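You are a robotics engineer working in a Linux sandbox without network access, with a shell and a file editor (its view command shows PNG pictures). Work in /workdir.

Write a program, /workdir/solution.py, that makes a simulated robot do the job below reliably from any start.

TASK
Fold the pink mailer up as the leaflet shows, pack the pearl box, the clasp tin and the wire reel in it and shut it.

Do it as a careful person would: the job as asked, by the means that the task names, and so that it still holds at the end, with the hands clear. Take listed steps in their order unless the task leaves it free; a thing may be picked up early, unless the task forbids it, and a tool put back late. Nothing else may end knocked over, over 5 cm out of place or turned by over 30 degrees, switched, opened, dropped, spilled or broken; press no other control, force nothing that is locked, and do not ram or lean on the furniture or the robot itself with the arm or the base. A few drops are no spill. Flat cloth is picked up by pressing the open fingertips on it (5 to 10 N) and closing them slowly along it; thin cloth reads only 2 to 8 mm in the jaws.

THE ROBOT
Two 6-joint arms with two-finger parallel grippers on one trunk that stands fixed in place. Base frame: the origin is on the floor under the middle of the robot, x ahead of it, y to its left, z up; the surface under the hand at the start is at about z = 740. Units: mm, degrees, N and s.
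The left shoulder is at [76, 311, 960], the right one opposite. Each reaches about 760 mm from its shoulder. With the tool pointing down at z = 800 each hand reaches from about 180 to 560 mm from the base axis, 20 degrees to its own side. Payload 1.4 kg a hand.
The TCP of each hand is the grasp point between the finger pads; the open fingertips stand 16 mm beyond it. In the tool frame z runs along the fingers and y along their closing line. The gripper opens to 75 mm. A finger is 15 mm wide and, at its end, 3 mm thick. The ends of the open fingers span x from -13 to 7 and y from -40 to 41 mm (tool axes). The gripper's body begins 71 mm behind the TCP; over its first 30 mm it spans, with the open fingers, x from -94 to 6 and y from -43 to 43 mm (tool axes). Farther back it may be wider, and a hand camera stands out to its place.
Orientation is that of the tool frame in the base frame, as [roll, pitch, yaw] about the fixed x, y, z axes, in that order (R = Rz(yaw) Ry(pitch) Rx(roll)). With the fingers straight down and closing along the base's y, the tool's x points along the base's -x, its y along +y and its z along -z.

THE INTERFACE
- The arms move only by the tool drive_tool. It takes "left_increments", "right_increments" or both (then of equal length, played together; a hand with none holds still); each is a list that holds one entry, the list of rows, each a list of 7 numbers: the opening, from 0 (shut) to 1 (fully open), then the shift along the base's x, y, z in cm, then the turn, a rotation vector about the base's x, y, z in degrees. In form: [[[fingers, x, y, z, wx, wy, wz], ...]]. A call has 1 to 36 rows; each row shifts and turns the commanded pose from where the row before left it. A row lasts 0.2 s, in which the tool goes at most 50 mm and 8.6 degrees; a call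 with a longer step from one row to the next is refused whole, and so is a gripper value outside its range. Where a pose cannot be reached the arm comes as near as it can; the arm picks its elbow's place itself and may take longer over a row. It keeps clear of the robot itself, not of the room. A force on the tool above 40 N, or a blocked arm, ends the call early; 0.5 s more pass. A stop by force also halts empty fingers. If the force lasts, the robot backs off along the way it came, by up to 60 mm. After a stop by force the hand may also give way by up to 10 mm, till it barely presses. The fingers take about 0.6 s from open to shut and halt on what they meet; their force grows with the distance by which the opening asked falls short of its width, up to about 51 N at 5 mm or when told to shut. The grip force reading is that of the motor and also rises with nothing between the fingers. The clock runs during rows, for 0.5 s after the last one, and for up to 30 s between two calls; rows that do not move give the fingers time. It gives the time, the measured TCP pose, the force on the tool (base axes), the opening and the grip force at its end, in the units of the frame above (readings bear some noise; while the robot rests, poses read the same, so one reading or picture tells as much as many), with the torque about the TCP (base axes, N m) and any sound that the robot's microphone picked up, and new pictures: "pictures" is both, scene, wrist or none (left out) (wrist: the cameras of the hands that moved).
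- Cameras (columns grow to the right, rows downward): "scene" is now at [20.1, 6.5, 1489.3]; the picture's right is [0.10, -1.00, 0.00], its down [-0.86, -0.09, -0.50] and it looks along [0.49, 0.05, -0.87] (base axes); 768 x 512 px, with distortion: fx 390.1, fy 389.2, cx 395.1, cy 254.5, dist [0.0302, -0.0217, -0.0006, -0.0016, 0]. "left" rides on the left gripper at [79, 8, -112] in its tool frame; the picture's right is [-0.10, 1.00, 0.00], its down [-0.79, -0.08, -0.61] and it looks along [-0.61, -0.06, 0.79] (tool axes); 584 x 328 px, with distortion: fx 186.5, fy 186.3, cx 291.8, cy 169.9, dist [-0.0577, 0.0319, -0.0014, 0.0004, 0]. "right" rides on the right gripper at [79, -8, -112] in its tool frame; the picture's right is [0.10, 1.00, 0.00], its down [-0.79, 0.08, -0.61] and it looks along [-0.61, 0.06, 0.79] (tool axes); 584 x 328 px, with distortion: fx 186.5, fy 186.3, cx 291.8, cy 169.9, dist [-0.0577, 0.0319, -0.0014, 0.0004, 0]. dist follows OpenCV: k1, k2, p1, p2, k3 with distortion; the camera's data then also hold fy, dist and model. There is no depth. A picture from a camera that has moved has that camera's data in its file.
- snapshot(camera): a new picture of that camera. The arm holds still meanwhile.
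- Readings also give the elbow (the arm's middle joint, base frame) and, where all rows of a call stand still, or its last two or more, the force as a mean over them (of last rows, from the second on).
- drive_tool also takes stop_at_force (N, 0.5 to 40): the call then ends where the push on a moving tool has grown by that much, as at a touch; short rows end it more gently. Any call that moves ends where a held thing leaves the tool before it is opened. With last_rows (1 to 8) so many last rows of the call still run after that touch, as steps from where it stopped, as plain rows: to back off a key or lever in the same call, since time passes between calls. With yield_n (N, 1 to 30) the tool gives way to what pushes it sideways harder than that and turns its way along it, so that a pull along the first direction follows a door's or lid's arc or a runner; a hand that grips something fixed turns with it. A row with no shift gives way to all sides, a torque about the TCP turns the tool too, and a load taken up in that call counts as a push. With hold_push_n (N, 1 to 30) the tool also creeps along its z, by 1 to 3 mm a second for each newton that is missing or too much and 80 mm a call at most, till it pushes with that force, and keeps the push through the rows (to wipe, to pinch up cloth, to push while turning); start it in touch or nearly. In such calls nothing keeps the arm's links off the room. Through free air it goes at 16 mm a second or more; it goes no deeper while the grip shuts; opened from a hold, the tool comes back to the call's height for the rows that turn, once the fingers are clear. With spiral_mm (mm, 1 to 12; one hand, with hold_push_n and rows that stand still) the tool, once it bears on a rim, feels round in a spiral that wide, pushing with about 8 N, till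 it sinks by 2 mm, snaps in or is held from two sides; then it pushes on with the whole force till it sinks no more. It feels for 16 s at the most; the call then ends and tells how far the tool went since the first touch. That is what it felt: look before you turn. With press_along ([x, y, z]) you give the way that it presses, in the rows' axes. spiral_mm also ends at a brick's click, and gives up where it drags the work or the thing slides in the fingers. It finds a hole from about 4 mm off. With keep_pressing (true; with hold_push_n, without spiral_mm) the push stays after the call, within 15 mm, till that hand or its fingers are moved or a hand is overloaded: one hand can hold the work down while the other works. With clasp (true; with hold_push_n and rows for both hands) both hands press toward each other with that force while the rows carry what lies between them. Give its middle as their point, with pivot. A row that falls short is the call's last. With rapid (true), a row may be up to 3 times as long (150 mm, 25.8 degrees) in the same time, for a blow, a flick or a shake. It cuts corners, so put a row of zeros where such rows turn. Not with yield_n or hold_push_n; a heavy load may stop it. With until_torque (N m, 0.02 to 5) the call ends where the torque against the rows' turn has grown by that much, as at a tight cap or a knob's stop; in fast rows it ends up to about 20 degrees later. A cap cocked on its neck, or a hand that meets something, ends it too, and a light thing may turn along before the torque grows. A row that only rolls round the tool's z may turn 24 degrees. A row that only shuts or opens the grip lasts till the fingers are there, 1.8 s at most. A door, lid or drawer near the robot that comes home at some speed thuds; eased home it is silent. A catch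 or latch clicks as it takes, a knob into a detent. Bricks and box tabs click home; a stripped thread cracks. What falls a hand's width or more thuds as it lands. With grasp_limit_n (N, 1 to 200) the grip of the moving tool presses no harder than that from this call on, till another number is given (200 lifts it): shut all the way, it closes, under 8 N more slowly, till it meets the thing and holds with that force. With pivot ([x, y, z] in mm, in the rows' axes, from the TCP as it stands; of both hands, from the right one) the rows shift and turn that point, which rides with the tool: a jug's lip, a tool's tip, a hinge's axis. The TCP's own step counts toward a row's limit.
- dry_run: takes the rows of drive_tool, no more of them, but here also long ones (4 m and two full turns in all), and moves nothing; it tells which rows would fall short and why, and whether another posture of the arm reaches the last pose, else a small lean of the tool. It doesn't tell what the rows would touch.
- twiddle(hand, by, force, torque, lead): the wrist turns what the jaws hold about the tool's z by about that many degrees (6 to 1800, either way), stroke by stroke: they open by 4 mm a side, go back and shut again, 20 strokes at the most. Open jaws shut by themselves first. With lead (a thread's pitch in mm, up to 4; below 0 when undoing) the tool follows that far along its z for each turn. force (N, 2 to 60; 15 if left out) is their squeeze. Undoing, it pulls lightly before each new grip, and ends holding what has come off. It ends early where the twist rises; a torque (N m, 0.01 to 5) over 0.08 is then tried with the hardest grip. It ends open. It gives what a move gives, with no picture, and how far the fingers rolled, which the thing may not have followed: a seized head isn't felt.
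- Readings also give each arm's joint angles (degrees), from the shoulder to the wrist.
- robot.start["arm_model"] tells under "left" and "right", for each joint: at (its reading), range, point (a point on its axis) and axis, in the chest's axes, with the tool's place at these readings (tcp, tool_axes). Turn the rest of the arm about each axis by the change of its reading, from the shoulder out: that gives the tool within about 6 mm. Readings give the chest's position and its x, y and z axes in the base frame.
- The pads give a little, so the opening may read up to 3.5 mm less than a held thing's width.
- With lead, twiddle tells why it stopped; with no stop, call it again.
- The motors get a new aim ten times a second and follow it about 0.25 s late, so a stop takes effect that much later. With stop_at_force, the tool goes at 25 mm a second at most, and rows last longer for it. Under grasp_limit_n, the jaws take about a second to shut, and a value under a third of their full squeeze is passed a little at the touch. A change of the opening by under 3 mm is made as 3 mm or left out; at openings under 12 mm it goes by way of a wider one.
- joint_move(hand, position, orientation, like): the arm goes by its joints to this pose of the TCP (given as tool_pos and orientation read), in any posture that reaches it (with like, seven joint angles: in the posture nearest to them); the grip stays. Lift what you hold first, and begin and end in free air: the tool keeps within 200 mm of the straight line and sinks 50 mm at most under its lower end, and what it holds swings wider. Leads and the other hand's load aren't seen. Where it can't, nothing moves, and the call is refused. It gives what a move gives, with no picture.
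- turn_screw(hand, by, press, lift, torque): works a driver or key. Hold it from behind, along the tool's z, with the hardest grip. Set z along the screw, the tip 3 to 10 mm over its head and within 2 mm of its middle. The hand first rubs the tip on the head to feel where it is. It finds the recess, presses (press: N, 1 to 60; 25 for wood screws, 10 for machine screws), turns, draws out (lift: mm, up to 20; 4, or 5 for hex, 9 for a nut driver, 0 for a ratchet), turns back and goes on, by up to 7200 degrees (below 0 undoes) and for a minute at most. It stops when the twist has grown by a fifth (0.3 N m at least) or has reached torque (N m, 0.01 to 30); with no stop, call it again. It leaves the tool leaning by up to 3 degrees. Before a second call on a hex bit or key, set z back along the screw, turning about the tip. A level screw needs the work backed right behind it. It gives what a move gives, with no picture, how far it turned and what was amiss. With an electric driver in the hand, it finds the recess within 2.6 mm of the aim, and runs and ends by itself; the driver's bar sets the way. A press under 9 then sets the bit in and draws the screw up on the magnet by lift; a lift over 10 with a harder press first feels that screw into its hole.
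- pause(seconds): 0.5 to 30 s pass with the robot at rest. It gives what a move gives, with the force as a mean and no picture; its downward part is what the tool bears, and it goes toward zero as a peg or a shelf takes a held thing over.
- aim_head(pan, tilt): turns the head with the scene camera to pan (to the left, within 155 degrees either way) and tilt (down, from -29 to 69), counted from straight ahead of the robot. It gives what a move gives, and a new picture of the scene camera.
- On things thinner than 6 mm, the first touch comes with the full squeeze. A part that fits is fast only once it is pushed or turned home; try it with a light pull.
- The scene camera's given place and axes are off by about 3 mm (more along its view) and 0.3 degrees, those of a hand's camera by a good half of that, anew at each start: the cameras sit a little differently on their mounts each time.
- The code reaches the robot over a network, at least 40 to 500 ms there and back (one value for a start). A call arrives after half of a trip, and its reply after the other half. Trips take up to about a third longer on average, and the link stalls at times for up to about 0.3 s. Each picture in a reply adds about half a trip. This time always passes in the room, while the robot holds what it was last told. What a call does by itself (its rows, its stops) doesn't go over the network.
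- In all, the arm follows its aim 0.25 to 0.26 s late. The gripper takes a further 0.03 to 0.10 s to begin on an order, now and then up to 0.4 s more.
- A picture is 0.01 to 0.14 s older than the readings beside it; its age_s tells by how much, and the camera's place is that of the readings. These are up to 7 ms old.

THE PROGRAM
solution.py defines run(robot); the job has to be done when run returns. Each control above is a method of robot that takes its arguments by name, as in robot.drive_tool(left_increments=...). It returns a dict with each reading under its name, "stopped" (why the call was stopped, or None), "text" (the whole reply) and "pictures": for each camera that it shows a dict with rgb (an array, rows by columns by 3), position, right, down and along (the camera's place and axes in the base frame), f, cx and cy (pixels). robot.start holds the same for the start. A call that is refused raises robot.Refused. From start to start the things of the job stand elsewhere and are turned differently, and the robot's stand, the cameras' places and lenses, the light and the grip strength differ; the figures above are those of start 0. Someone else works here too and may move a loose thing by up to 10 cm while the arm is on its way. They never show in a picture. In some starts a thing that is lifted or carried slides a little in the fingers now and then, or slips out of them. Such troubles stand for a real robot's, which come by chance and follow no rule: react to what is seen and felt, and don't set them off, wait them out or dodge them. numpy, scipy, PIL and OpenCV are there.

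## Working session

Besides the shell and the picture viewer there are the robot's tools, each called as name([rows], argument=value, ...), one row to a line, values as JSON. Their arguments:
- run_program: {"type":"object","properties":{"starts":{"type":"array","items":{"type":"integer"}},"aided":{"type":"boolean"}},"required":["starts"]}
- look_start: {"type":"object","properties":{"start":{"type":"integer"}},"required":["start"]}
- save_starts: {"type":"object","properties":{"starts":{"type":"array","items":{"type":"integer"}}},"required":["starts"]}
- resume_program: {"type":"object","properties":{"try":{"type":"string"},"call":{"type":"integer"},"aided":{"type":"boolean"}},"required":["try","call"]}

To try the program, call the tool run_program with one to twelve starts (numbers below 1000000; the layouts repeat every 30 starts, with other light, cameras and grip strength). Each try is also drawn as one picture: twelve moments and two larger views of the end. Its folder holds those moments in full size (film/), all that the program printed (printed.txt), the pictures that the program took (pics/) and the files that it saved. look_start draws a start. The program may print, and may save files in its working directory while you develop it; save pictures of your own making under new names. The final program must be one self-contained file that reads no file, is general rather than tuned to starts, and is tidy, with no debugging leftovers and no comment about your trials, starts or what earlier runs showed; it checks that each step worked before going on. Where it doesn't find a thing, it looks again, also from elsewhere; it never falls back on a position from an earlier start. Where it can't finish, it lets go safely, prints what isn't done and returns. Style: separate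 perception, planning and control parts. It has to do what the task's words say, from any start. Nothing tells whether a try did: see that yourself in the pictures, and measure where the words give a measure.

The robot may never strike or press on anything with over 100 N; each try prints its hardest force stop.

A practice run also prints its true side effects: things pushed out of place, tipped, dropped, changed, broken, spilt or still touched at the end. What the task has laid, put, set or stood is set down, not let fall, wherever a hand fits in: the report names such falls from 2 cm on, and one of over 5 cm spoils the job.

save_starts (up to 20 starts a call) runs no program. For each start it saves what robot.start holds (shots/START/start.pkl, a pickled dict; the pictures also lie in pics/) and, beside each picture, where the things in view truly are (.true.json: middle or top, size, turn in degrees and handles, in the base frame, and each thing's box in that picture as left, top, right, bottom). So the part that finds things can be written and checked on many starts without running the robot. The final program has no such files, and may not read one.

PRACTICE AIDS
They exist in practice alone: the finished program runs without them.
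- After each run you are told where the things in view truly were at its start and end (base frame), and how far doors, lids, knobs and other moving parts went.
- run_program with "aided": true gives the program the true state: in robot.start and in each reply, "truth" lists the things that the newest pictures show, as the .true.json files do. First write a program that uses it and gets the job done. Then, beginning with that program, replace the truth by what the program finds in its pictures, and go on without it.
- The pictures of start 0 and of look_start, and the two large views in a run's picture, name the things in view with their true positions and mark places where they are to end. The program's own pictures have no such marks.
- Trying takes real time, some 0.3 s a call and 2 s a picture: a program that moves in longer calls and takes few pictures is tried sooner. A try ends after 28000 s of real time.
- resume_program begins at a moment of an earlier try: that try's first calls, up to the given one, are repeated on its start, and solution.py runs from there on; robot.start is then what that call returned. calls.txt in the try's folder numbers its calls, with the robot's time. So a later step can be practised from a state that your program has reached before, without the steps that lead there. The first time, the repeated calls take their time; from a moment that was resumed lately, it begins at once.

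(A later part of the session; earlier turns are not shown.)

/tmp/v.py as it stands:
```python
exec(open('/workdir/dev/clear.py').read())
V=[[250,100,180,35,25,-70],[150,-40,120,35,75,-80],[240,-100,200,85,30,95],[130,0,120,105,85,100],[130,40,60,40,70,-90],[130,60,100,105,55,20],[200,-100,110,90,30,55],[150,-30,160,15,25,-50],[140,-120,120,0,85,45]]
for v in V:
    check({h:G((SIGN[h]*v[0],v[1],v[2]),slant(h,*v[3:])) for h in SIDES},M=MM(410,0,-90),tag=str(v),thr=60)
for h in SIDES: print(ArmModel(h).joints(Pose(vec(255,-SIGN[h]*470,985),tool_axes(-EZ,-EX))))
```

```bash
cd /workdir && cat src/f_control.py && cat src/c_mailer.py
```

```text
# ======================================================================================
# Control
# ======================================================================================

class Hand:
    """State of one arm: what it was last told and what it last read."""

    MOST_LAG, MOST_TWIST = 90.0, 17.0    # aimed farther off than this, an arm counts as blocked

    def __init__(self, side, reply):
        self.side = side
        self.model = ArmModel(side)
        self.read(reply)
        self.aim, self.trim = self.q.copy(), np.zeros(6)
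        self.goal = Goal(self.tip, self.gap)

    def read(self, reply):
        orientation = Rotation.from_euler("xyz", reply[self.side + "_orientation"], degrees=True)
        self.tcp = Pose(vec(*reply[self.side + "_tool_pos"]), orientation.as_matrix())
        self.q = self.model.read_joints(self.tcp)
        self.gap = min(reply[self.side + "_finger_gap"], FULL_GAP)
        self.force = -vec(*reply[self.side + "_force"])
        self.torque = -1000 * vec(*reply[self.side + "_wrist_torque"])

    @property
    def tip(self):
        return self.model.tip(self.q - UNSEEN_FLEX * (self.aim - self.q))

    def forget_aim(self, loaded=False):
        """After a stop the arm is aimed where it stands; after falling short, where its load shows."""
        slopes = self.model.jacobian(self.q, self.tcp.p)
        wind_up = (np.degrees(slopes[:3].T @ self.force) + slopes[3:].T @ self.torque) / JOINT_STIFFNESS
        self.aim, self.trim = self.q + wind_up * loaded, np.zeros(6)
        self.goal = Goal(self.tip, self.goal.gap)

    def strain(self, q, aim):
        """The lag of an arm at q behind an aim, as a share of what is allowed."""
        lag = self.model.read_tcp(q).inverse() @ self.model.read_tcp(aim)
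        return max(np.linalg.norm(lag.p) / self.MOST_LAG, np.linalg.norm(turn_vector(lag.R)) / self.MOST_TWIST)

    def aim_for(self, goal):
        q = self.model.joints(goal.pose)
        wind_up = (1 + UNSEEN_FLEX) * self.model.wind_up(q, goal.force, goal.pose.apply(goal.contact))
        return np.clip(q + wind_up / max(1.0, self.strain(q, q + wind_up)), JOINT_LOW + 2, JOINT_HIGH - 2)


class Motion:
    """Moves the two soft arms along goals for their true fingertips."""

    ROW_TIME, MAX_ROWS = 0.2, 36

    def __init__(self, robot):
        self.robot = robot
        self.hands = {side: Hand(side, robot.start) for side in SIDES}
        self.reply, self.clicks = robot.start, 0

    def __getitem__(self, side):
        return self.hands[side]

    def _rows(self, hand, aims):
        """Rows of drive_tool that lead through these (joint aim, gap) pairs."""
        rows, before = [], hand.model.read_tcp(hand.aim)
        for q, gap in aims:
            after = hand.model.read_tcp(q)
            shift, spin = after.p - before.p, turn_vector(after.R @ before.R.T)
            parts = int(max(np.linalg.norm(shift) / 48, np.linalg.norm(spin) / 8.4)) + 1
            rows += [[float(v) for v in (gap / FULL_GAP, *shift / parts / 10, *spin / parts)]] * parts
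            before = after
        return rows

    def _read(self):
        for hand in self.hands.values():
            hand.read(self.reply)
        self.clicks += (self.reply.get("heard") or "").count("click")

    def wait(self, seconds):
        self.reply = self.robot.pause(seconds=seconds)
        self._read()

    def _play(self, aims, rest=0, **options):
        rows = {side: self._rows(self[side], aims[side]) for side in aims}
        count = max(len(r) for r in rows.values()) + rest
        for side, r in rows.items():
            r += [[r[-1][0]] + [0.0] * 6] * (count - len(r))
            self[side].aim = aims[side][-1][0]
        for first in range(0, count, self.MAX_ROWS):
            self.reply = self.robot.drive_tool(
                **{side + "_increments": [r[first:first + self.MAX_ROWS]] for side, r in rows.items()},
                **options)
            self._read()
            stopped = self.reply["stopped"]
            if stopped and "left the tool" in stopped:
                return self._go_on(aims, first + int(re.search(r"\d+", stopped)[0]), rest, **options)
            halted = [side for side in SIDES if stopped or side + " hand out of reach" in self.reply["text"]]
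            for side in halted:
                self[side].forget_aim(loaded=not stopped)
            if halted:
                raise Setback(stopped or "a pose is out of reach")

    def _go_on(self, aims, done, rest, **options):
        """Card that springs away from the fingers stops the robot; this takes up the rest of the way."""
        remaining = {}
        for side, hand in self.hands.items():
            path = aims.get(side, [(hand.aim, hand.goal.gap)])
            remaining[side], hand.aim = path[min(done, len(path) - 1):], hand.q
        self._play(remaining, rest, **options)

    def move(self, paths, speed=120.0, rest=0, keep_trim=False, **options):
        """Leads the hands along straight lines through lists of goals, in step with each other."""
        aims = {side: [] for side in paths}
        for index in range(max(len(goals) for goals in paths.values())):
            legs = {side: (self[side].goal, goals[min(index, len(goals) - 1)])
                    for side, goals in paths.items()}
            length = max(max(np.linalg.norm(b.pose.p - a.pose.p),
                             3 * np.linalg.norm(turn_vector(b.pose.R @ a.pose.R.T)),
                             3 * np.linalg.norm(b.force - a.force)) for a, b in legs.values())
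            count = int(length / (speed * self.ROW_TIME)) + 1
            for side, (a, b) in legs.items():
                aims[side] += [(self[side].aim_for(a.towards(b, (k + 1) / count)), b.gap)
                               for k in range(count)]
                self[side].goal = b
        for side, path in aims.items():
            hand, old_trim = self[side], self[side].trim
            if not keep_trim:
                last_leg = path[-1][0] - (path[-3][0] if len(path) > 2 else hand.aim - old_trim)
                hand.trim = JOINT_FRICTION * np.tanh(last_leg / 0.5)
            aims[side] = [(q + old_trim + (hand.trim - old_trim) * (k + 1) / len(path), gap)
                          for k, (q, gap) in enumerate(path)]
        self._play(aims, rest, **options)

    def travel(self, goals, **options):
        """Takes the hands through free air to one goal each, joint by joint."""
        for _ in range(3):
            self._swing(goals, **options)
            astray = [side for side in goals if np.abs(self[side].aim - self[side].q).max() > 1.2]
            for side in astray:
                self[side].forget_aim()
            if not astray:
                return

    def _swing(self, goals, **options):
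        ends = {side: self[side].aim_for(goal) for side, goal in goals.items()}
        count = int(max(np.linalg.norm((ends[side] - self[side].aim) * vec(1.4, 1.4, 1.3, 1.2, 1, 1))
                        for side in goals) / 7) + 2
        shares = np.linspace(0, 1, count + 1)[1:]
        shares = (shares + shares ** 2 * (3 - 2 * shares)) / 2
        aims = {}
        for side, goal in goals.items():
            hand, way = self[side], ends[side] - self[side].aim
            hand.goal, hand.trim = goal, JOINT_FRICTION * np.tanh(way / 0.5)
            aims[side] = [(hand.aim + s * (way + hand.trim), goal.gap) for s in shares]
        self._play(aims, **options)

    def settle(self, *sides, tolerance=1.2, tries=3, ignore=None):
        """Trims the aims till the fingertips are at their goals, but for the direction `ignore`."""
        for _ in range(tries):
            aims = {}
            for side in sides:
                hand = self[side]
                tip, goal = hand.tip, hand.goal.pose
                miss, twist = goal.p - tip.p, turn_vector(goal.R @ tip.R.T)
                if ignore is not None:
                    miss = miss - ignore * (miss @ ignore)
                step = hand.model.joints(Pose(tip.p + miss, goal.R)) - hand.model.joints(tip)
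                step /= max(1.0, np.abs(step).max() / 4)
                if (max(np.linalg.norm(miss), np.linalg.norm(twist)) > tolerance
                        and hand.strain(hand.q, hand.aim + step) < 1.06):
                    hand.trim = hand.trim + step
                    aims[side] = [(hand.aim + step / 2, hand.goal.gap), (hand.aim + step, hand.goal.gap)]
            if not aims:
                return
            self._play(aims)

    def land(self, side, goal):
        """Goes the last bit from where the hand truly is, making up for its sag."""
        hand = self[side]
        hand.goal = replace(hand.goal, pose=hand.tip)
        hand.trim = hand.aim - hand.aim_for(hand.goal)
        self.move({side: [goal]}, speed=30, keep_trim=True)

    def set_gap(self, gaps, limit=None):
        """Opens or shuts the fingers where the hands stand, and waits for them."""
        for side, gap in gaps.items():
            self[side].goal = replace(self[side].goal, gap=gap)
        options = {} if limit is None else {"grasp_limit_n": limit}
        self._play({side: [(self[side].aim, gap)] for side, gap in gaps.items()}, rest=3, **options)


class Hands:
    """Both hands at work on the mailer, with goals given in its frame."""

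    STUCK = 22.0

    def __init__(self, motion):
        self.motion, self.frame, self.hold = motion, WORK_PLACE, None

    def tip(self, side):
        return self.frame.inverse() @ self.motion[side].tip

    def move_both(self, paths, **options):
        self.motion.move({side: [goal.seen_from(self.frame) for goal in goals]
                          for side, goals in paths.items()}, **options)

    def move(self, side, goals, **options):
        self.move_both({side: goals}, **options)

    def travel(self, goals):
        self.motion.travel({side: goal.seen_from(self.frame) for side, goal in goals.items()})

    def approach(self, side, way, tolerance=2.0):
        """Travels to the first goal of a way and follows the rest of it."""
        self.travel({side: way[0]})
        self.move(side, way[1:])
        self.motion.settle(side, tolerance=tolerance)

    def rest(self, place, sides=SIDES):
        """Takes to their resting places those hands that are not there yet."""
        goals = {side: place(side).opened(self.motion[side].goal.gap) for side in sides
                 if np.linalg.norm(self.motion[side].tip.p - place(side).pose.p) > 20}
        if goals:
            self.motion.travel(goals)

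    def bear_on(self, side, goal):
        """Touches down gently before it presses with the goal's force."""
        self.move(side, [goal.pushing(2 * unit(goal.force))], speed=30, keep_trim=True)
        self.move(side, [goal], speed=70, keep_trim=True)

    def press_down(self, hold):
        """Lands the hand that hovers at the start of the hold's way."""
        self.move(hold.side, hold.way[1:])
        self.motion.settle(hold.side, tolerance=2)
        self.hold = hold
        self.bear_on(hold.side, hold.goal)

    def push(self, goals, **options):
        """Moves the free hand, with the holding one braced against its force, unless it sticks."""
        holder, side = self.hold.side, OTHER[self.hold.side]
        for part in np.array_split(goals, (len(goals) + 2) // 3):
            self.move_both({side: part, holder: [bracing(self.hold, goal) for goal in part]}, **options)
            if np.linalg.norm(self.tip(side).p - part[-1].pose.p) > self.STUCK:
                raise Setback("the card does not give way")

    def let_go(self):
        hold, self.hold = self.hold, None
        slack = Goal(Pose(self.tip(hold.side).p, hold.goal.pose.R))
        self.move(hold.side, [slack, slack.opened(hold.way[-1].gap)], speed=100, rest=2)
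        self.move(hold.side, hold.way[::-1], speed=100)

    def withdraw(self):
        """After a setback: eases off, draws the hands back the way that they point, and rests them."""
        holder = self.hold and self.hold.side
        for side in sorted(SIDES, key=lambda s: s == holder):
            hand = self.motion[side]
            slack = Goal(hand.tip, min(FULL_GAP, hand.gap + 14) * (hand.gap > 1))
            with suppress(Setback):
                if side == holder:
                    self.let_go()
                elif np.linalg.norm(slack.pose.p - self.frame.p) < 400:
                    self.motion.move({side: [slack]}, rest=2)
                    self.motion.move({side: [slack.backed(25).shifted(z=5), slack.backed(75).shifted(z=30)]})
            with suppress(Setback):
                self.rest(gate, [side])


# ======================================================================================
# Model of the mailer
# ======================================================================================

CARD = 3.0
HALF_WIDTH, HALF_DEPTH, WALL = 98.2, 56.5, 63.0
HEM, TABS = ("outer wall", "wall top", "inner wall"), 2    # of each side wall
FRONT, BACK = "front", "back"
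END_SIGN = {FRONT: -1, BACK: 1}


@dataclass
class Panel:
    """A panel of the flat blank: it hangs on its parent by a crease and reaches outward from it."""
    parent: str
    crease: np.ndarray
    outward: np.ndarray
    outline: np.ndarray

    @property
    def axis(self):
        return vec(self.outward[1], -self.outward[0], 0)

    @property
    def length(self):
        return ((self.outline - self.crease) @ self.outward).max()


def blank_panels():
    def panel(parent, crease, outward, outline):
        return Panel(parent, vec(*crease, 0), outward, np.array([(x, y, 0.0) for x, y in outline]))

    def mirrored(half):
        return half + [(-x, y) for x, y in half[::-1]]

    notch = [(11.5 * sin(a), -119.5 + 11.5 * cos(a)) for a in (12, 38, 64, 90)]
    corner = [(60 + 22 * cos(a), 264 + 22 * sin(a)) for a in np.linspace(0, 90, 5)]
    ear = [(95, 59.5), (146.8, 59.5), (146.8, 102), (121, 117), (95, 117.8)]
    panels = {
        "base": panel(None, (0, 0), EY, mirrored([(98.2, -56.5), (98.2, 56.5)])),
        "front wall": panel("base", (0, -56.5), -EY, mirrored(notch + [(95, -119.5), (95, -56.5)])),
        "back wall": panel("base", (0, 56.5), EY, mirrored([(95, 56.5), (95, 119.5)])),
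        "lid": panel("back wall", (0, 119.5), EY, mirrored([(87, 119.5), (87, 229)])),
        "tuck": panel("lid", (0, 229), EY, mirrored([(81, 229)] + corner))}
    for side, sign in SIGN.items():
        for name, parent, crease, outline in (
                ("front ear", "front wall", (95, -88), [(x, -y) for x, y in ear[::-1]]),
                ("back ear", "back wall", (95, 88), ear),
                ("outer wall", "base", (98.2, 0),
                 [(98.2, -58.2), (161.2, -58.2), (161.2, 58.2), (98.2, 58.2)]),
                ("wall top", side + " outer wall", (161.2, 0),
                 [(161.2, -55.5), (168.1, -54.6), (168.1, 54.6), (161.2, 55.5)]),
                ("inner wall", side + " wall top", (168.1, 0),
                 [(168.1, -54.6), (229.7, -52), (229.7, 52), (168.1, 54.6)]),
                ("lid wing", "lid", (87, 190),
                 [(87, 122), (97, 124.5), (107, 130.3), (118, 140), (130, 154.5), (139.3, 170),
                  (139.3, 205.5), (87, 224)])):
            panels[f"{side} {name}"] = panel(parent, (sign * crease[0], crease[1]), sign * EX,
                                             [(sign * x, y) for x, y in outline[::sign]])
    return panels


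PANELS = blank_panels()
CREASES = [name for name in PANELS if name != "base"]


@dataclass
class Mailer:
    """Where the mailer lies and how far each crease is folded."""
    frame: Pose
    angles: dict = field(default_factory=lambda: dict.fromkeys(CREASES, 0.0))

    def folded(self, angles):
        return Mailer(self.frame, {**self.angles, **angles})

    def placed(self, frame):
        return Mailer(frame, self.angles)

    def placements(self):
        """For each panel, the pose that takes its middle plane from the blank to the mailer's frame."""
        poses = {"base": Pose(EZ * CARD / 2)}
        for name in CREASES:
            panel = PANELS[name]
            fold = Pose(np.zeros(3)).turned(panel.axis * self.angles[name], panel.crease)
            poses[name] = poses[panel.parent] @ fold
        return poses

    def corners(self):
        return self.frame.apply(np.vstack([pose.apply(PANELS[name].outline)
                                           for name, pose in self.placements().items()]))


ITEM_HEIGHT = 16.0


@dataclass
class Item:
    """A thing to be packed, the width at which it is gripped, and where it lies.

    Its colour reaches from its top down to the height `coloured_from`.
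    """
    name: str
    footprint: np.ndarray
    width: float
    round: bool
    coloured_from: float
    pose: Pose = None

    def corners(self, pose=None):
        return (pose or self.pose).apply(np.vstack([self.footprint + EZ * z
                                                    for z in (self.coloured_from, ITEM_HEIGHT)]))


def things_to_pack():
    circle = np.array([(cos(a), sin(a), 0) for a in range(0, 360, 20)])
    return [Item("pearl box", np.array(list(product((-35, 35), (-23, 23), [0.0]))), 46, False, 3),
            Item("clasp tin", 22 * circle, 44, True, 6), Item("wire reel", 24 * circle, 48, True, 13)]
```

```bash
cd /workdir && cat dev/v.py && cat dev/wrap.py && cat dev/x3.py dev/x4.py
```

```text
import sys,glob,pickle,json
src=open('/tmp/final.py').read(); exec(src); w=open('/workdir/dev/wrap.py').read(); exec(w[:w.index('class Spy')])
def load(run): return pickle.load(open(sorted(glob.glob(f'/workdir/runs/{run}/log.pkl') or glob.glob(f'/workdir/runs/{run}*/log.pkl'))[0],'rb'))
def hand_of(e,h):
    H=Hand(h,e['r']); H.model.errors=e['errors'][h]; H.aim=e['aim'][h]; return H
def show(run,a,b,sides='lr',keys=None):
    prev=None
    for e in load(run)['log']:
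        if not a<=e['n']<=b: continue
        F=thaw(e['frame']); o=f"{e['n']} {e['where'][:9]}"
        if 'left_tool_pos' in e['r']:
            for h in SIDES:
                if h[0] not in sides: continue
                H=hand_of(e,h); t=F.inverse()@H.tip; g=thaw(e['goal'][h]).seen_from(F.inverse())
                o+=f" {h[0]}{t.p} e{t.p-g.pose.p} F{F.R.T@H.force} g{H.gap:.0f}"
        if 'scene' in e['r']['pictures'] and e['raw']:
            o+=f" => {[int(v) for v in e['raw']['centre'][:2]]} {e['raw']['yaw']:.0f} t{e['raw']['tilt']} "+' '.join(f'{abbr(k)}{v:.0f}'+'?'*(k not in e['fresh']) for k,v in sorted(e['ang'].items()) if (abbr(k) in keys if keys else abs(v)>2))
        if e['call']=='snapshot' and 'scene' not in e['r']['pictures']: continue
        import re; o=re.sub(r'\s+',' ',o).replace('[ ','[').replace('.','').replace('-0','0')
        if e['call']=='snapshot' and prev: prev+=o[o.find(' =>'):] if '=>' in o else ''
        else:
            if prev: print(prev)
            prev=o
    print(prev)
if __name__=='__main__':
    a=sys.argv; show(a[1],int(a[2]),int(a[3]),a[4] if len(a)>4 else 'lr',a[5].split(',') if len(a)>5 else None)
import pickle, base64, time, zlib, traceback, sys
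np.set_printoptions(precision=0, suppress=True, linewidth=200)
def abbr(n): return ''.join(w[0] for w in n.split()).upper() if ' ' in n else n
def things(r):
    t=r.get('truth',[]); return t['things'] if isinstance(t,dict) else t
def freeze(o):
    if isinstance(o,(Pose,Goal,Mailer,Item,Table,Hold)): return ('@',type(o).__name__,freeze(vars(o)))
    if isinstance(o,dict): return {k:freeze(v) for k,v in o.items()}
    if isinstance(o,list): return [freeze(v) for v in o]
    return o
def thaw(o):
    if isinstance(o,tuple) and len(o)==3 and isinstance(o[0],str) and o[0]=='@': return globals()[o[1]](**thaw(o[2]))
    if isinstance(o,dict): return {k:thaw(v) for k,v in o.items()}
    if isinstance(o,list): return [thaw(v) for v in o]
    return o
class Spy:
    def __init__(s,robot): s.robot=robot; s.start=robot.start; s.Refused=robot.Refused; s.n=0; s.log=[]; s.ang={}; s.items={}; s.fresh=set(); s.M=None; s.raw=None; s.job=None; s.t=0; s.take(robot.start)
    def take(s,r):
        seen={}; s.t=r.get('time_s',s.t)
        for x in things(r):
            if x['name']=='pink mailer': s.M=on_table(*x['centre'][:2],x['yaw']); s.raw=x
            elif 'now' in x: n=x['name'][12:]; n='tuck' if 'tuck' in n else n; s.ang[n]=x['now']; seen[n]=x
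            elif 'pink' not in x['name']: s.items[x['name']]=x
        if not seen or s.M is None: return
        s.fresh=set(seen); ax=lambda n: s.M.R.T@vec(*seen[n]['axis'])
        def tilt(n,e):
            u=ax(n)*(-1 if 'right' in n else 1)*e; return np.degrees(np.arctan2(u[2],u[1]*e))
        def put(n,v):
            if n not in s.fresh and len(v): s.ang[n]=float(np.mean(v)); s.fresh.add(n)
        for end,e in END_SIGN.items(): put(end+' wall',[tilt(n,e) for n in seen if n.endswith(end+' ear')])
        if 'back wall' in s.fresh: put('lid',[wrap(tilt(n,1)-s.ang['back wall']) for n in seen if 'wing' in n])
    def where(s):
        f=sys._getframe(); o=[]
        while f:
            if isinstance(f.f_locals.get('self'),Job) and f.f_code.co_name not in('work','look','<lambda>'): o.append(f.f_code.co_name)
            f=f.f_back
        return o[0] if o else ''
    def __getattr__(s,k):
        def f(**kw):
            r=getattr(s.robot,k)(**kw); s.n+=1; s.take(r); j=s.job
            q={a:b for a,b in r.items() if a!='pictures'}; q['pictures']={c:{a:b for a,b in p.items() if a!='rgb'} for c,p in r.get('pictures',{}).items()}
            s.log.append(dict(n=s.n,where=s.where(),call=k,r=q,ang=dict(s.ang),fresh=set(s.fresh),raw=s.raw,frame=freeze(j.hands.frame),mailer=freeze(j.eyes.mailer),items=freeze(j.eyes.items),
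                goal={h:freeze(j.motion[h].goal) for h in SIDES},aim={h:j.motion[h].aim for h in SIDES},errors={h:j.motion[h].model.errors for h in SIDES},scene=j.eyes.calibration.scene_errors))
            odd=[x for x in r['text'].split('\n') if not x.startswith(('left_','right_','chest','head','time_s','left joints','right joints','stops so far'))]
            if odd and k not in('snapshot','aim_head'): print(' !',s.n,s.where(),' | '.join(odd)[:110])
            return r
        return f
def state_of(job,spy,step):
    e=job.eyes; d=dict(step=step,n=spy.n,ang=spy.ang,table=e.table,mailer=e.mailer,items=e.items,backdrop=e.backdrop,scene=e.calibration.scene_errors,packers=job.packers)
    for h in SIDES: a=job.motion[h]; d[h]=[a.model.errors,a.aim,a.trim,a.goal]
    return base64.b64encode(zlib.compress(pickle.dumps(freeze(d)))).decode()
def restore(job,spy,state):
    d=thaw(pickle.loads(zlib.decompress(base64.b64decode(state)))); e=job.eyes; spy.n=d['n']; spy.ang={**d['ang'],**spy.ang}
    e.table,e.mailer,e.items,e.backdrop,e.calibration.scene_errors,job.packers=[d[k] for k in('table','mailer','items','backdrop','scene','packers')]; job.hands.frame=e.mailer.frame
    for h in SIDES: a=job.motion[h]; a.model.errors,a.aim,a.trim,a.goal=d[h]
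    if AT:
        x=thaw(pickle.loads(zlib.decompress(base64.b64decode(AT)))); spy.n=x['n']; spy.ang={**x['ang'],**spy.ang}; e.mailer,e.items,job.hands.frame=x['mailer'],x['items'],x['frame']
        for h in SIDES: a=job.motion[h]; a.aim,a.goal=x['aim'][h],x['goal'][h]; a.trim=a.aim-a.aim_for(a.goal)
        job.steps=lambda: [('go',lambda: go(job))]*(d['step']+1)
    return d['step']
def run(robot):
    spy=Spy(robot); job=Job(spy); spy.job=job; first=restore(job,spy,STATE) if STATE else 0; states={}; V=open('verbose.txt','w'); looks=[]
    look=job.eyes.look; t0=time.process_time(); now=[first]
    def loud(expected=None,cameras=()):
        n0=spy.n; before=freeze(job.mailer); look(expected,cameras); m=job.mailer; f=m.frame
        looks.append(dict(n0=n0,n=spy.n,expected=expected,cameras=cameras,before=before,after=freeze(m),where=spy.where()))
        o=f'{spy.n} {spy.where()} {f.p[:2]} {yaw_of(f):.0f}'
        if spy.M: o+=f' d{f.p[:2]-spy.M.p[:2]} {wrap(yaw_of(f)-yaw_of(spy.M)):.0f} t{spy.raw["tilt"]}'
        print(o,*[f'{abbr(k)} {m.angles[k]:.0f}/{spy.ang.get(k,0):.0f}'+'?'*(k not in spy.fresh) for k in expected or ()],file=V)
    job.eyes.look=loud
    init=Setback.__init__
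    def noisy(self,*a): init(self,*a); print(' setback',spy.n,spy.where(),str(a[0])[:60]); print(' setback',spy.n,spy.where(),a,file=V)
    Setback.__init__=noisy
    play=job.motion._play
    def traced(*a,**k):
        play(*a,**k)
        if now[0] in TRACE: r=job.motion.reply; [spy.snapshot(camera=c) for c in ['scene']+[c for c in SIDES if c in TRACE]]; job.motion.reply=r
    job.motion._play=traced
    move=job.motion.move
    def split(paths,rest=0,**k):
        n=max(len(p) for p in paths.values())
        if now[0] not in TRACE or n<2: return move(paths,rest=rest,**k)
        for i in range(n): move({h:[p[min(i,len(p)-1)]] for h,p in paths.items()},rest=rest*(i==n-1),**k)
    job.motion.move=split
    work=job.work
    def counted(action,expected,done,trouble,*a,**k):
        def d():
            ok=done()
            if not ok or a and not a[0](): print(' redo',spy.n,trouble[4:],*[f'{abbr(k)} {job.angles[k]:.0f}/{spy.ang.get(k,0):.0f}' for k in expected])
            return ok
        if TRACE: k['tries']=1
        work(action,expected,d,trouble,*a,**k)
    job.work=counted
    try:
        for i,(name,step) in enumerate(job.steps()):
            if i<first: continue
            now[0]=i; states[i]=(spy.n,state_of(job,spy,i)); print('--',i,name,spy.n,spy.t,file=V)
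            if i>UNTIL: break
            step()
        print('DONE',end=' ')
    except (Failure,Setback,robot.Refused) as e: print('FAILED step',now[0],spy.n,repr(e)[:150])
    except Exception: print(traceback.format_exc()[-900:])
    finally:
        pickle.dump(dict(log=spy.log,states=states,looks=looks,table=freeze(job.eyes.table),backdrop=job.eyes.backdrop),open('log.pkl','wb')); V.close()
        print(f'calls {spy.n} t {spy.t:.0f} cpu {time.process_time()-t0:.0f}')
def peek(job,label,side,keys,cams=()):
    r=job.motion.reply; spy=job.robot; spy.snapshot(camera='scene')
    for c in cams: spy.snapshot(camera=c)
    job.motion.reply=r
    H=job.motion[side]; t=job.hands.tip(side).p
    print(spy.n,label,t,'F',job.hands.frame.R.T@H.force,f"g{H.gap:.1f}",*[f"{abbr(k)}{v:.1f}"+'?'*(k not in spy.fresh) for k,v in sorted(spy.ang.items()) if abbr(k) in keys])
JOB=[]
_init=Job.__init__
def init(self,r): _init(self,r); JOB.append(self)
Job.__init__=init
_move=Motion.move
COUNT=[0]
def move(self,paths,**o):
    _move(self,paths,**o)
    w=JOB[0].robot.where()
    if w in ('roll_side','snap_tabs') and LEFT in paths: peek(JOB[0],w[:4],LEFT,['LOW','LWT','LIW','BW','FW','LBE','LFE'],SIDES if JOB[0].hands.tip(LEFT).p[2]<60 and JOB[0].hands.tip(LEFT).p[0]>-110 else ())
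Motion.move=move
_roll=Job.roll_side
def roll(self,side):
    COUNT[0]+=1
    if COUNT[0]>2: raise Failure('enough')
    _roll(self,side)
Job.roll_side=roll
def peek(job,label,side,keys=('LOW','LWT','LIW','BW','FW','LBE','LFE'),cams=()):
    r=job.motion.reply; spy=job.robot; spy.snapshot(camera='scene')
    for c in cams: spy.snapshot(camera=c)
    job.motion.reply=r
    H=job.motion[side]; t=job.hands.tip(side)
    print(spy.n,label,t.p,'z',100*t.R[:,2],'F',job.hands.frame.R.T@H.force,f"g{H.gap:.1f}",[int(v) for v in spy.raw['centre'][:2]],*[f"{abbr(k)}{v:.1f}"+'?'*(k not in spy.fresh) for k,v in sorted(spy.ang.items()) if abbr(k) in keys])
def go(self):
    side=LEFT; self.hands.hold=SIDE_HOLDS[RIGHT]; shut=rolled(side,0); down=vec(0, sin(20), -cos(20))
    def tilted(a,z=40): return Goal(shut.pose.turned(EY*a,vec(-95,0,z)),0)
    for a in (7,-7):
        self.hands.move(side,[tilted(a)],speed=30,keep_trim=True,rest=3); peek(self,f'tilt {a}',side)
        self.hands.move(side,[tilted(a).pushing(14*down)],speed=40,keep_trim=True,rest=3); peek(self,f'drag {a}',side)
        self.hands.move(side,[shut],speed=60,keep_trim=True)
        if self.motion.clicks: return
    self.hands.let_go(); self.hands.rest(gate,[RIGHT])
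    start=righting(RIGHT,BACK,60)
    self.hands.approach(RIGHT,[start.shifted(65,-15,10),start],3)
    for a in (80,86,90,94):
        self.hands.move(RIGHT,[righting(RIGHT,BACK,a)],speed=30); self.motion.settle(RIGHT); peek(self,f'right {a}',side)
    self.hands.move(side,[shut.pushing(14*down)],speed=40,keep_trim=True,rest=3); peek(self,'drag',side)
```

```bash
cd /workdir && python3 dev/v.py 119_start46 480 560 l BW,FW,LOW,LWT,LIW 2>&1 | cut -c1-220
```

```text
480 right_wal l[-71 -70 46] e[-1 -1 -1] F[0 0 2] g0
481 right_wal l[-69 -63 51] e[1 1 3] F[-1 1 3] g0
482 right_wal l[-69 -63 51] e[1 1 3] F[-1 1 1] g0
483 right_wal l[-69 -63 50] e[1 1 1] F[0 2 -3] g0
484 right_wal l[-69 -63 48] e[1 1 -1] F[-1 1 0] g0
485 right_wal l[-90 -84 104] e[0 0 -1] F[-2 -2 3] g0
486 right_wal l[-203 -54 186] e[-2 -1 -4] F[1 -3 0] g0
487 roll_side l[-257 -9 69] e[-2 -1 -1] F[0 0 -1] g0
488 roll_side l[-247 -9 4] e[-2 -1 -4] F[1 0 -1] g0
489 roll_side l[-245 -9 6] e[0 -1 -2] F[-2 2 -1] g0
490 roll_side l[-244 -9 6] e[1 -1 -2] F[1 -3 1] g0
491 roll_side l[-245 -9 8] e[0 -1 0] F[-1 2 -1] g0
492 roll_side l[-217 -9 8] e[0 -1 0] F[1 0 2] g0
493 roll_side l[-180 -10 71] e[-4 -2 -5] F[2 0 1] g0
494 roll_side l[-136 -8 79] e[-1 0 -2] F[3 -2 1] g30
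495 roll_side l[-101 -6 64] e[0 -3 -2] F[2 1 -3] g58
496 roll_side l[-77 -3 37] e[5 4 3] F[2 0 -3] g40
497 roll_side l[-82 -7 21] e[3 1 0] F[2 0 -2] g32
498 roll_side l[-82 -8 18] e[4 0 -2] F[2 2 -4] g32
499 roll_side l[-82 -9 18] e[3 -1 -3] F[0 0 -2] g32
500 roll_side l[-83 -9 18] e[2 -1 -3] F[-1 -2 -1] g32
501 roll_side l[-83 -9 17] e[2 -1 -3] F[-1 0 0] g32
502 snap_tabs l[-95 -10 16] e[0 -2 -1] F[-1 -1 0] g8
503 snap_tabs l[-95 -10 16] e[-1 -2 -1] F[-3 0 0] g9
504 snap_tabs l[-95 -7 6] e[0 1 -11] F[-3 3 -11] g9
505 snap_tabs l[-96 -8 8] e[-1 0 -8] F[-2 -1 0] g9
506 snap_tabs l[-95 -6 15] e[0 2 -2] F[-1 -1 2] g30
507 snap_tabs l[-96 -7 19] e[-1 1 2] F[-2 -1 0] g30
508 snap_tabs l[-96 -7 19] e[-1 1 2] F[-1 -1 0] g30
509 snap_tabs l[-96 -8 18] e[-1 0 1] F[-1 0 0] g30
510 snap_tabs l[-95 -8 18] e[-1 0 1] F[-2 -2 0] g8
511 snap_tabs l[-95 -9 18] e[0 -1 1] F[-1 -1 0] g9
512 snap_tabs l[-95 -6 13] e[-1 2 -4] F[-3 4 -16] g9
513 snap_tabs l[-94 -8 14] e[1 0 -3] F[-1 -2 0] g9
514 snap_tabs l[-95 -10 13] e[-1 -2 -4] F[-1 -1 2] g30
515 snap_tabs l[-97 -12 17] e[-2 -4 1] F[-1 -1 1] g30
516 snap_tabs l[-95 -11 17] e[0 -3 0] F[-2 -3 1] g30
517 snap_tabs l[-95 -11 17] e[-1 -3 1] F[-1 1 0] g30
518 snap_tabs l[-96 -9 17] e[-2 -1 1] F[-2 -1 0] g8
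519 snap_tabs l[-96 -9 17] e[-1 -1 1] F[-1 0 0] g9
520 snap_tabs l[-96 -7 6] e[-1 1 -11] F[-3 3 -14] g9
521 snap_tabs l[-95 -9 7] e[0 -1 -9] F[-2 -3 6] g9
522 snap_tabs l[-95 -8 12] e[-1 0 -5] F[-1 0 1] g30
523 snap_tabs l[-95 -8 18] e[0 0 2] F[-1 1 1] g30
524 roll_side l[-97 -7 18] e[-2 1 2] F[-2 1 2] g60
525 roll_side l[-125 -46 104] e[-1 0 -3] F[-1 -2 0] g60
526 finish l[-203 -55 188] e[-2 -2 -2] F[-1 3 2] g60
527 finish l[-203 -55 188] e[-2 -2 -2] F[-1 1 1] g60
528 finish l[-203 -55 188] e[-2 -2 -2] F[0 0 0] g60
529 finish l[-203 -55 188] e[-2 -2 -2] F[0 0 0] g60 => [439, -1] -90 t0 BW82 FW87 LIW73 LOW52 LWT35
533 hold_down l[-203 -54 188] e[-2 -2 -2] F[0 0 0] g60 => [439, -1] -90 t0 BW82 FW86 LIW73 LOW52? LWT35
535 hold_down l[-203 -54 189] e[-2 -2 -1] F[-1 0 1] g60
536 hold_down l[-203 -54 189] e[-2 -2 -1] F[1 0 1] g60
537 hold_down l[-203 -54 189] e[-2 -2 -1] F[0 1 0] g60
538 hold_down l[-203 -54 189] e[-2 -2 -1] F[0 -1 -1] g60
539 hold_down l[-203 -54 189] e[-2 -2 -1] F[0 0 1] g60
540 hold_down l[-203 -54 189] e[-2 -2 -1] F[-1 0 0] g60
541 right_wal l[-152 74 44] e[0 -1 -2] F[0 2 -3] g0
542 right_wal l[-86 88 36] e[1 -2 0] F[0 3 -3] g0
543 right_wal l[-89 79 43] e[-2 4 0] F[0 -6 4] g0
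544 right_wal l[-88 77 42] e[-1 3 -1] F[0 -2 1] g0
545 right_wal l[-89 77 43] e[-2 2 0] F[0 0 0] g0
546 right_wal l[-87 76 43] e[0 1 0] F[-1 1 -1] g0
547 right_wal l[-87 73 46] e[0 3 2] F[1 -3 0] g0
548 right_wal l[-88 72 46] e[-1 1 2] F[2 -3 0] g0
549 right_wal l[-88 70 47] e[-1 0 3] F[1 -2 0] g0
550 right_wal l[-88 70 46] e[-1 0 2] F[2 -1 -2] g0
551 right_wal l[-153 64 50] e[-1 0 -1] F[-1 0 1] g0
552 right_wal l[-201 -55 188] e[0 -3 -2] F[0 1 1] g0
553 right_wal l[-91 -95 98] e[-1 -1 -2] F[-1 -2 1] g0
554 right_wal l[-74 -85 36] e[-4 0 -4] F[1 2 -1] g0
555 right_wal l[-69 -84 38] e[1 0 -2] F[2 0 -2] g0
556 right_wal l[-72 -75 41] e[-2 -7 -6] F[1 2 2] g0
557 right_wal l[-72 -74 42] e[-2 -6 -5] F[-1 0 1] g0
558 right_wal l[-73 -74 42] e[-3 -5 -5] F[-2 1 0] g0
559 right_wal l[-72 -72 43] e[-2 -4 -4] F[-1 1 2] g0
560 right_wal l[-71 -63 48] e[-1 1 0] F[0 2 0] g0
```

```bash
cd /workdir && python3 dev/v.py 119_start46 560 600 l BW,FW,LOW,LWT,LIW 2>&1 | cut -c1-220; grep -n "attempt" runs/119_start46/verbose.txt | head; sed -n 1,400p src/d3_eyes.py
```

```text
560 right_wal l[-71 -63 48] e[-1 1 0] F[0 2 0] g0
561 right_wal l[-94 -84 102] e[-4 1 -3] F[-1 -1 2] g0
562 right_wal l[-202 -53 186] e[-1 -1 -4] F[-1 2 0] g0
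563 roll_side l[-179 -26 91] e[0 -2 -4] F[0 0 -2] g65
564 roll_side l[-130 -4 58] e[-1 -2 -3] F[0 2 -2] g65
565 roll_side l[-128 -2 58] e[1 0 -3] F[0 0 0] g65
566 roll_side l[-129 -1 59] e[0 2 -2] F[0 1 0] g65
567 roll_side l[-127 -2 60] e[1 0 0] F[1 -2 2] g65
568 roll_side l[-90 -7 55] e[-1 -4 -4] F[0 -2 1] g54
569 roll_side l[-76 -5 51] e[6 3 18] F[6 5 -11] g42
570 roll_side l[-77 -4 51] e[9 4 31] F[10 9 -21] g40
571 attempt l[-77 -1 47] e[0 3 -4] F[0 -1 0] g53
572 attempt l[-83 -43 142] e[-2 -1 -4] F[-1 -3 1] g53
573 attempt l[-202 -53 187] e[-1 -1 -3] F[0 -1 0] g53
574 attempt l[-202 -53 187] e[-1 -1 -3] F[-1 -2 0] g53
575 attempt l[-202 -53 187] e[-1 -1 -3] F[-1 1 0] g53
576 attempt l[-202 -53 187] e[-1 -1 -3] F[0 -1 0] g53 => [440, 1] -90 t0 BW84 FW86 LIW73 LOW52 LWT28
580 hold_down l[-200 -54 187] e[-1 -1 -3] F[0 0 0] g53 => [440, 1] -90 t0 BW84 FW86 LIW73 LOW52? LWT28
582 hold_down l[-200 -54 187] e[-1 -1 -3] F[0 -1 0] g53
583 hold_down l[-200 -54 187] e[-1 -1 -3] F[-1 1 0] g53
584 hold_down l[-200 -54 187] e[-1 -1 -3] F[0 0 2] g53
585 hold_down l[-200 -54 187] e[-1 -1 -3] F[0 -1 1] g53
586 hold_down l[-200 -54 187] e[-1 -1 -3] F[0 0 0] g53
587 hold_down l[-200 -54 187] e[-1 -1 -3] F[0 -1 0] g53
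588 right_wal l[-153 74 44] e[-1 0 -1] F[-2 3 -2] g0
589 right_wal l[-86 90 31] e[1 0 -5] F[1 3 -4] g0
590 right_wal l[-88 88 30] e[-1 -1 -6] F[0 -1 1] g0
591 right_wal l[-88 89 37] e[-1 0 1] F[-1 0 1] g0
592 right_wal l[-89 81 43] e[-2 6 0] F[-1 -4 2] g0
593 right_wal l[-89 79 43] e[-3 4 0] F[1 -3 0] g0
594 right_wal l[-89 77 44] e[-2 2 1] F[1 -3 0] g0
595 right_wal l[-87 76 46] e[0 1 3] F[1 0 0] g0
596 right_wal l[-87 73 47] e[0 3 3] F[1 -4 -1] g0
597 right_wal l[-87 71 48] e[0 1 4] F[2 -3 -2] g0
598 right_wal l[-87 71 48] e[0 1 4] F[2 -3 0] g0
599 right_wal l[-87 71 48] e[0 1 4] F[3 -3 0] g0
600 right_wal l[-150 62 48] e[2 -2 -4] F[-2 -1 0] g0
11:106 attempt [396.   1.] -88 d[1. 1.] -0 t0 FW 10/10
12:119 attempt [413.   5.] -88 d[ 2. -1.] -0 t0 FW 21/21
14:139 attempt [403.   2.] -90 d[ 2. -0.] -0 t0 FW 34/33
15:152 attempt [403.   1.] -91 d[2. 0.] 0 t0 LIW 19/20
16:165 attempt [403.   2.] -90 d[1. 1.] -0 t0 RIW 22/19
20:195 attempt [403. -84.] -126 d[1. 0.] -0 t0 RLW 22/20
21:227 attempt [405. -87.] -128 d[0. 1.] 0 t0 BW 53/53 lid 1/-0 RLW 4/2
24:279 attempt [421. -17.] -107 d[1. 0.] 0 t0 BW 85/83 lid -14/-13 LBE -14/-13? RBE -10/-10 RLW -8/-9 FW 27/26
29:340 attempt [435.  -3.] -93 d[ 1. -0.] -0 t0 FW 39/38 BW 79/78 lid -14/-12
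30:369 attempt [450. -12.] -85 d[1. 1.] -0 t0 FW 86/87 LFE -12/-12 RFE -10/-12 BW 78/77 lid -14/-12
class Eyes:
    """Takes the pictures, and keeps what they have shown of the table, the mailer and the items."""

    SCENE, TILT = "scene", 55

    def __init__(self, robot, hands):
        self.robot, self.hands = robot, hands
        self.calibration = Calibration({side: hand.model for side, hand in hands.items()})
        self.table = self.mailer = self.backdrop = None
        self.items = things_to_pack()

    def turn_head(self, pan=0):
        self.robot.aim_head(pan=pan, tilt=self.TILT)

    def sight(self, camera, reply=None):
        """A picture, placed as the calibration has it, with the robot's own parts masked."""
        picture = Picture((reply or self.robot.snapshot(camera=camera))["pictures"][camera])
        placing = len(self.calibration.placings)
        if camera == self.SCENE:
            sighting = Sighting(None, None, picture.camera, picture, placing)
            picture.hide([TRUNK])
        else:
            hand = self.hands[camera]
            sighting = Sighting(camera, hand.q, hand.tcp.inverse() @ picture.camera, picture, placing)
        picture.camera = self.calibration.camera(sighting)
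        for side, hand in self.hands.items():
            picture.hide(hand.model.bodies(hand.q, hand.gap, 3)[:3] if side == camera
                         else hand.model.bodies(hand.q, hand.gap, 8))
        return sighting

    def mailer_sight(self, camera, reply=None):
        """As sight, with the items and the leaflet's pink drawings masked as well."""
        sighting = self.sight(camera, reply)
        sighting.picture.hide([padded(item.corners(), 4) for item in self.items if item.pose])
        if camera == self.SCENE:
            sighting.picture.clear[self.backdrop] = 0
        return sighting

    def survey(self):
        """Finds the table and the flat blank; says whether the blank is in view."""
        picture = self.sight(self.SCENE).picture
        self.table = find_table(picture)
        foot = picture.project(vec(self.table.leaflet + 5, 0, TABLE_Z))[1]
        pink = cv2.dilate((picture.pink > 0.3).astype(np.uint8), np.ones((5, 5), np.uint8)) > 0
        self.backdrop = pink & (np.arange(len(pink)) < foot)[:, None]
        picture.clear[self.backdrop] = 0
        self.mailer = search_mailer(picture, Mailer(None), range(0, 360, 30))
        return self.mailer is not None and mismatch(mailer_view(picture, self.mailer), self.mailer) < 0.2

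    def calibrate(self, sightings):
        """Learns from sightings of the blank where it now lies."""
        self.calibration.placings.append(self.mailer.frame)
        self.calibration.learn(sightings)
        self.mailer = self.mailer.placed(self.calibration.placings[-1])

    def look(self, expected=None, cameras=()):
        """Finds the mailer again, and measures the creases for which new angles are expected."""
        scene, creases = self.mailer_sight(self.SCENE).picture, list(expected or ())
        guesses = [self.mailer.folded(expected), self.mailer] if expected else [self.mailer]
        mailer = locate_mailer(scene, guesses, creases)
        views = [mailer_view(scene, mailer)]
        if creases:
            close = [mailer_view(self.mailer_sight(side).picture, mailer, 100, 2) for side in cameras]
            likely = {name: [guess.angles[name] for guess in guesses] for name in creases}
            mailer = measure_creases(views + close, mailer, likely)
        self.mailer = fit_mailer(views, mailer, grains=(2, 1))

    def mailer_has_moved(self):
        return has_moved(self.mailer_sight(self.SCENE).picture, self.mailer)

    def spot(self, camera, items):
        """Notes where a new picture shows the items; gives back those that it does not show."""
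        poses = find_items(self.sight(camera).picture, items, self.table)
        for item in items:
            item.pose = poses.get(item.name, item.pose)
        return [item for item in items if item.name not in poses]
```

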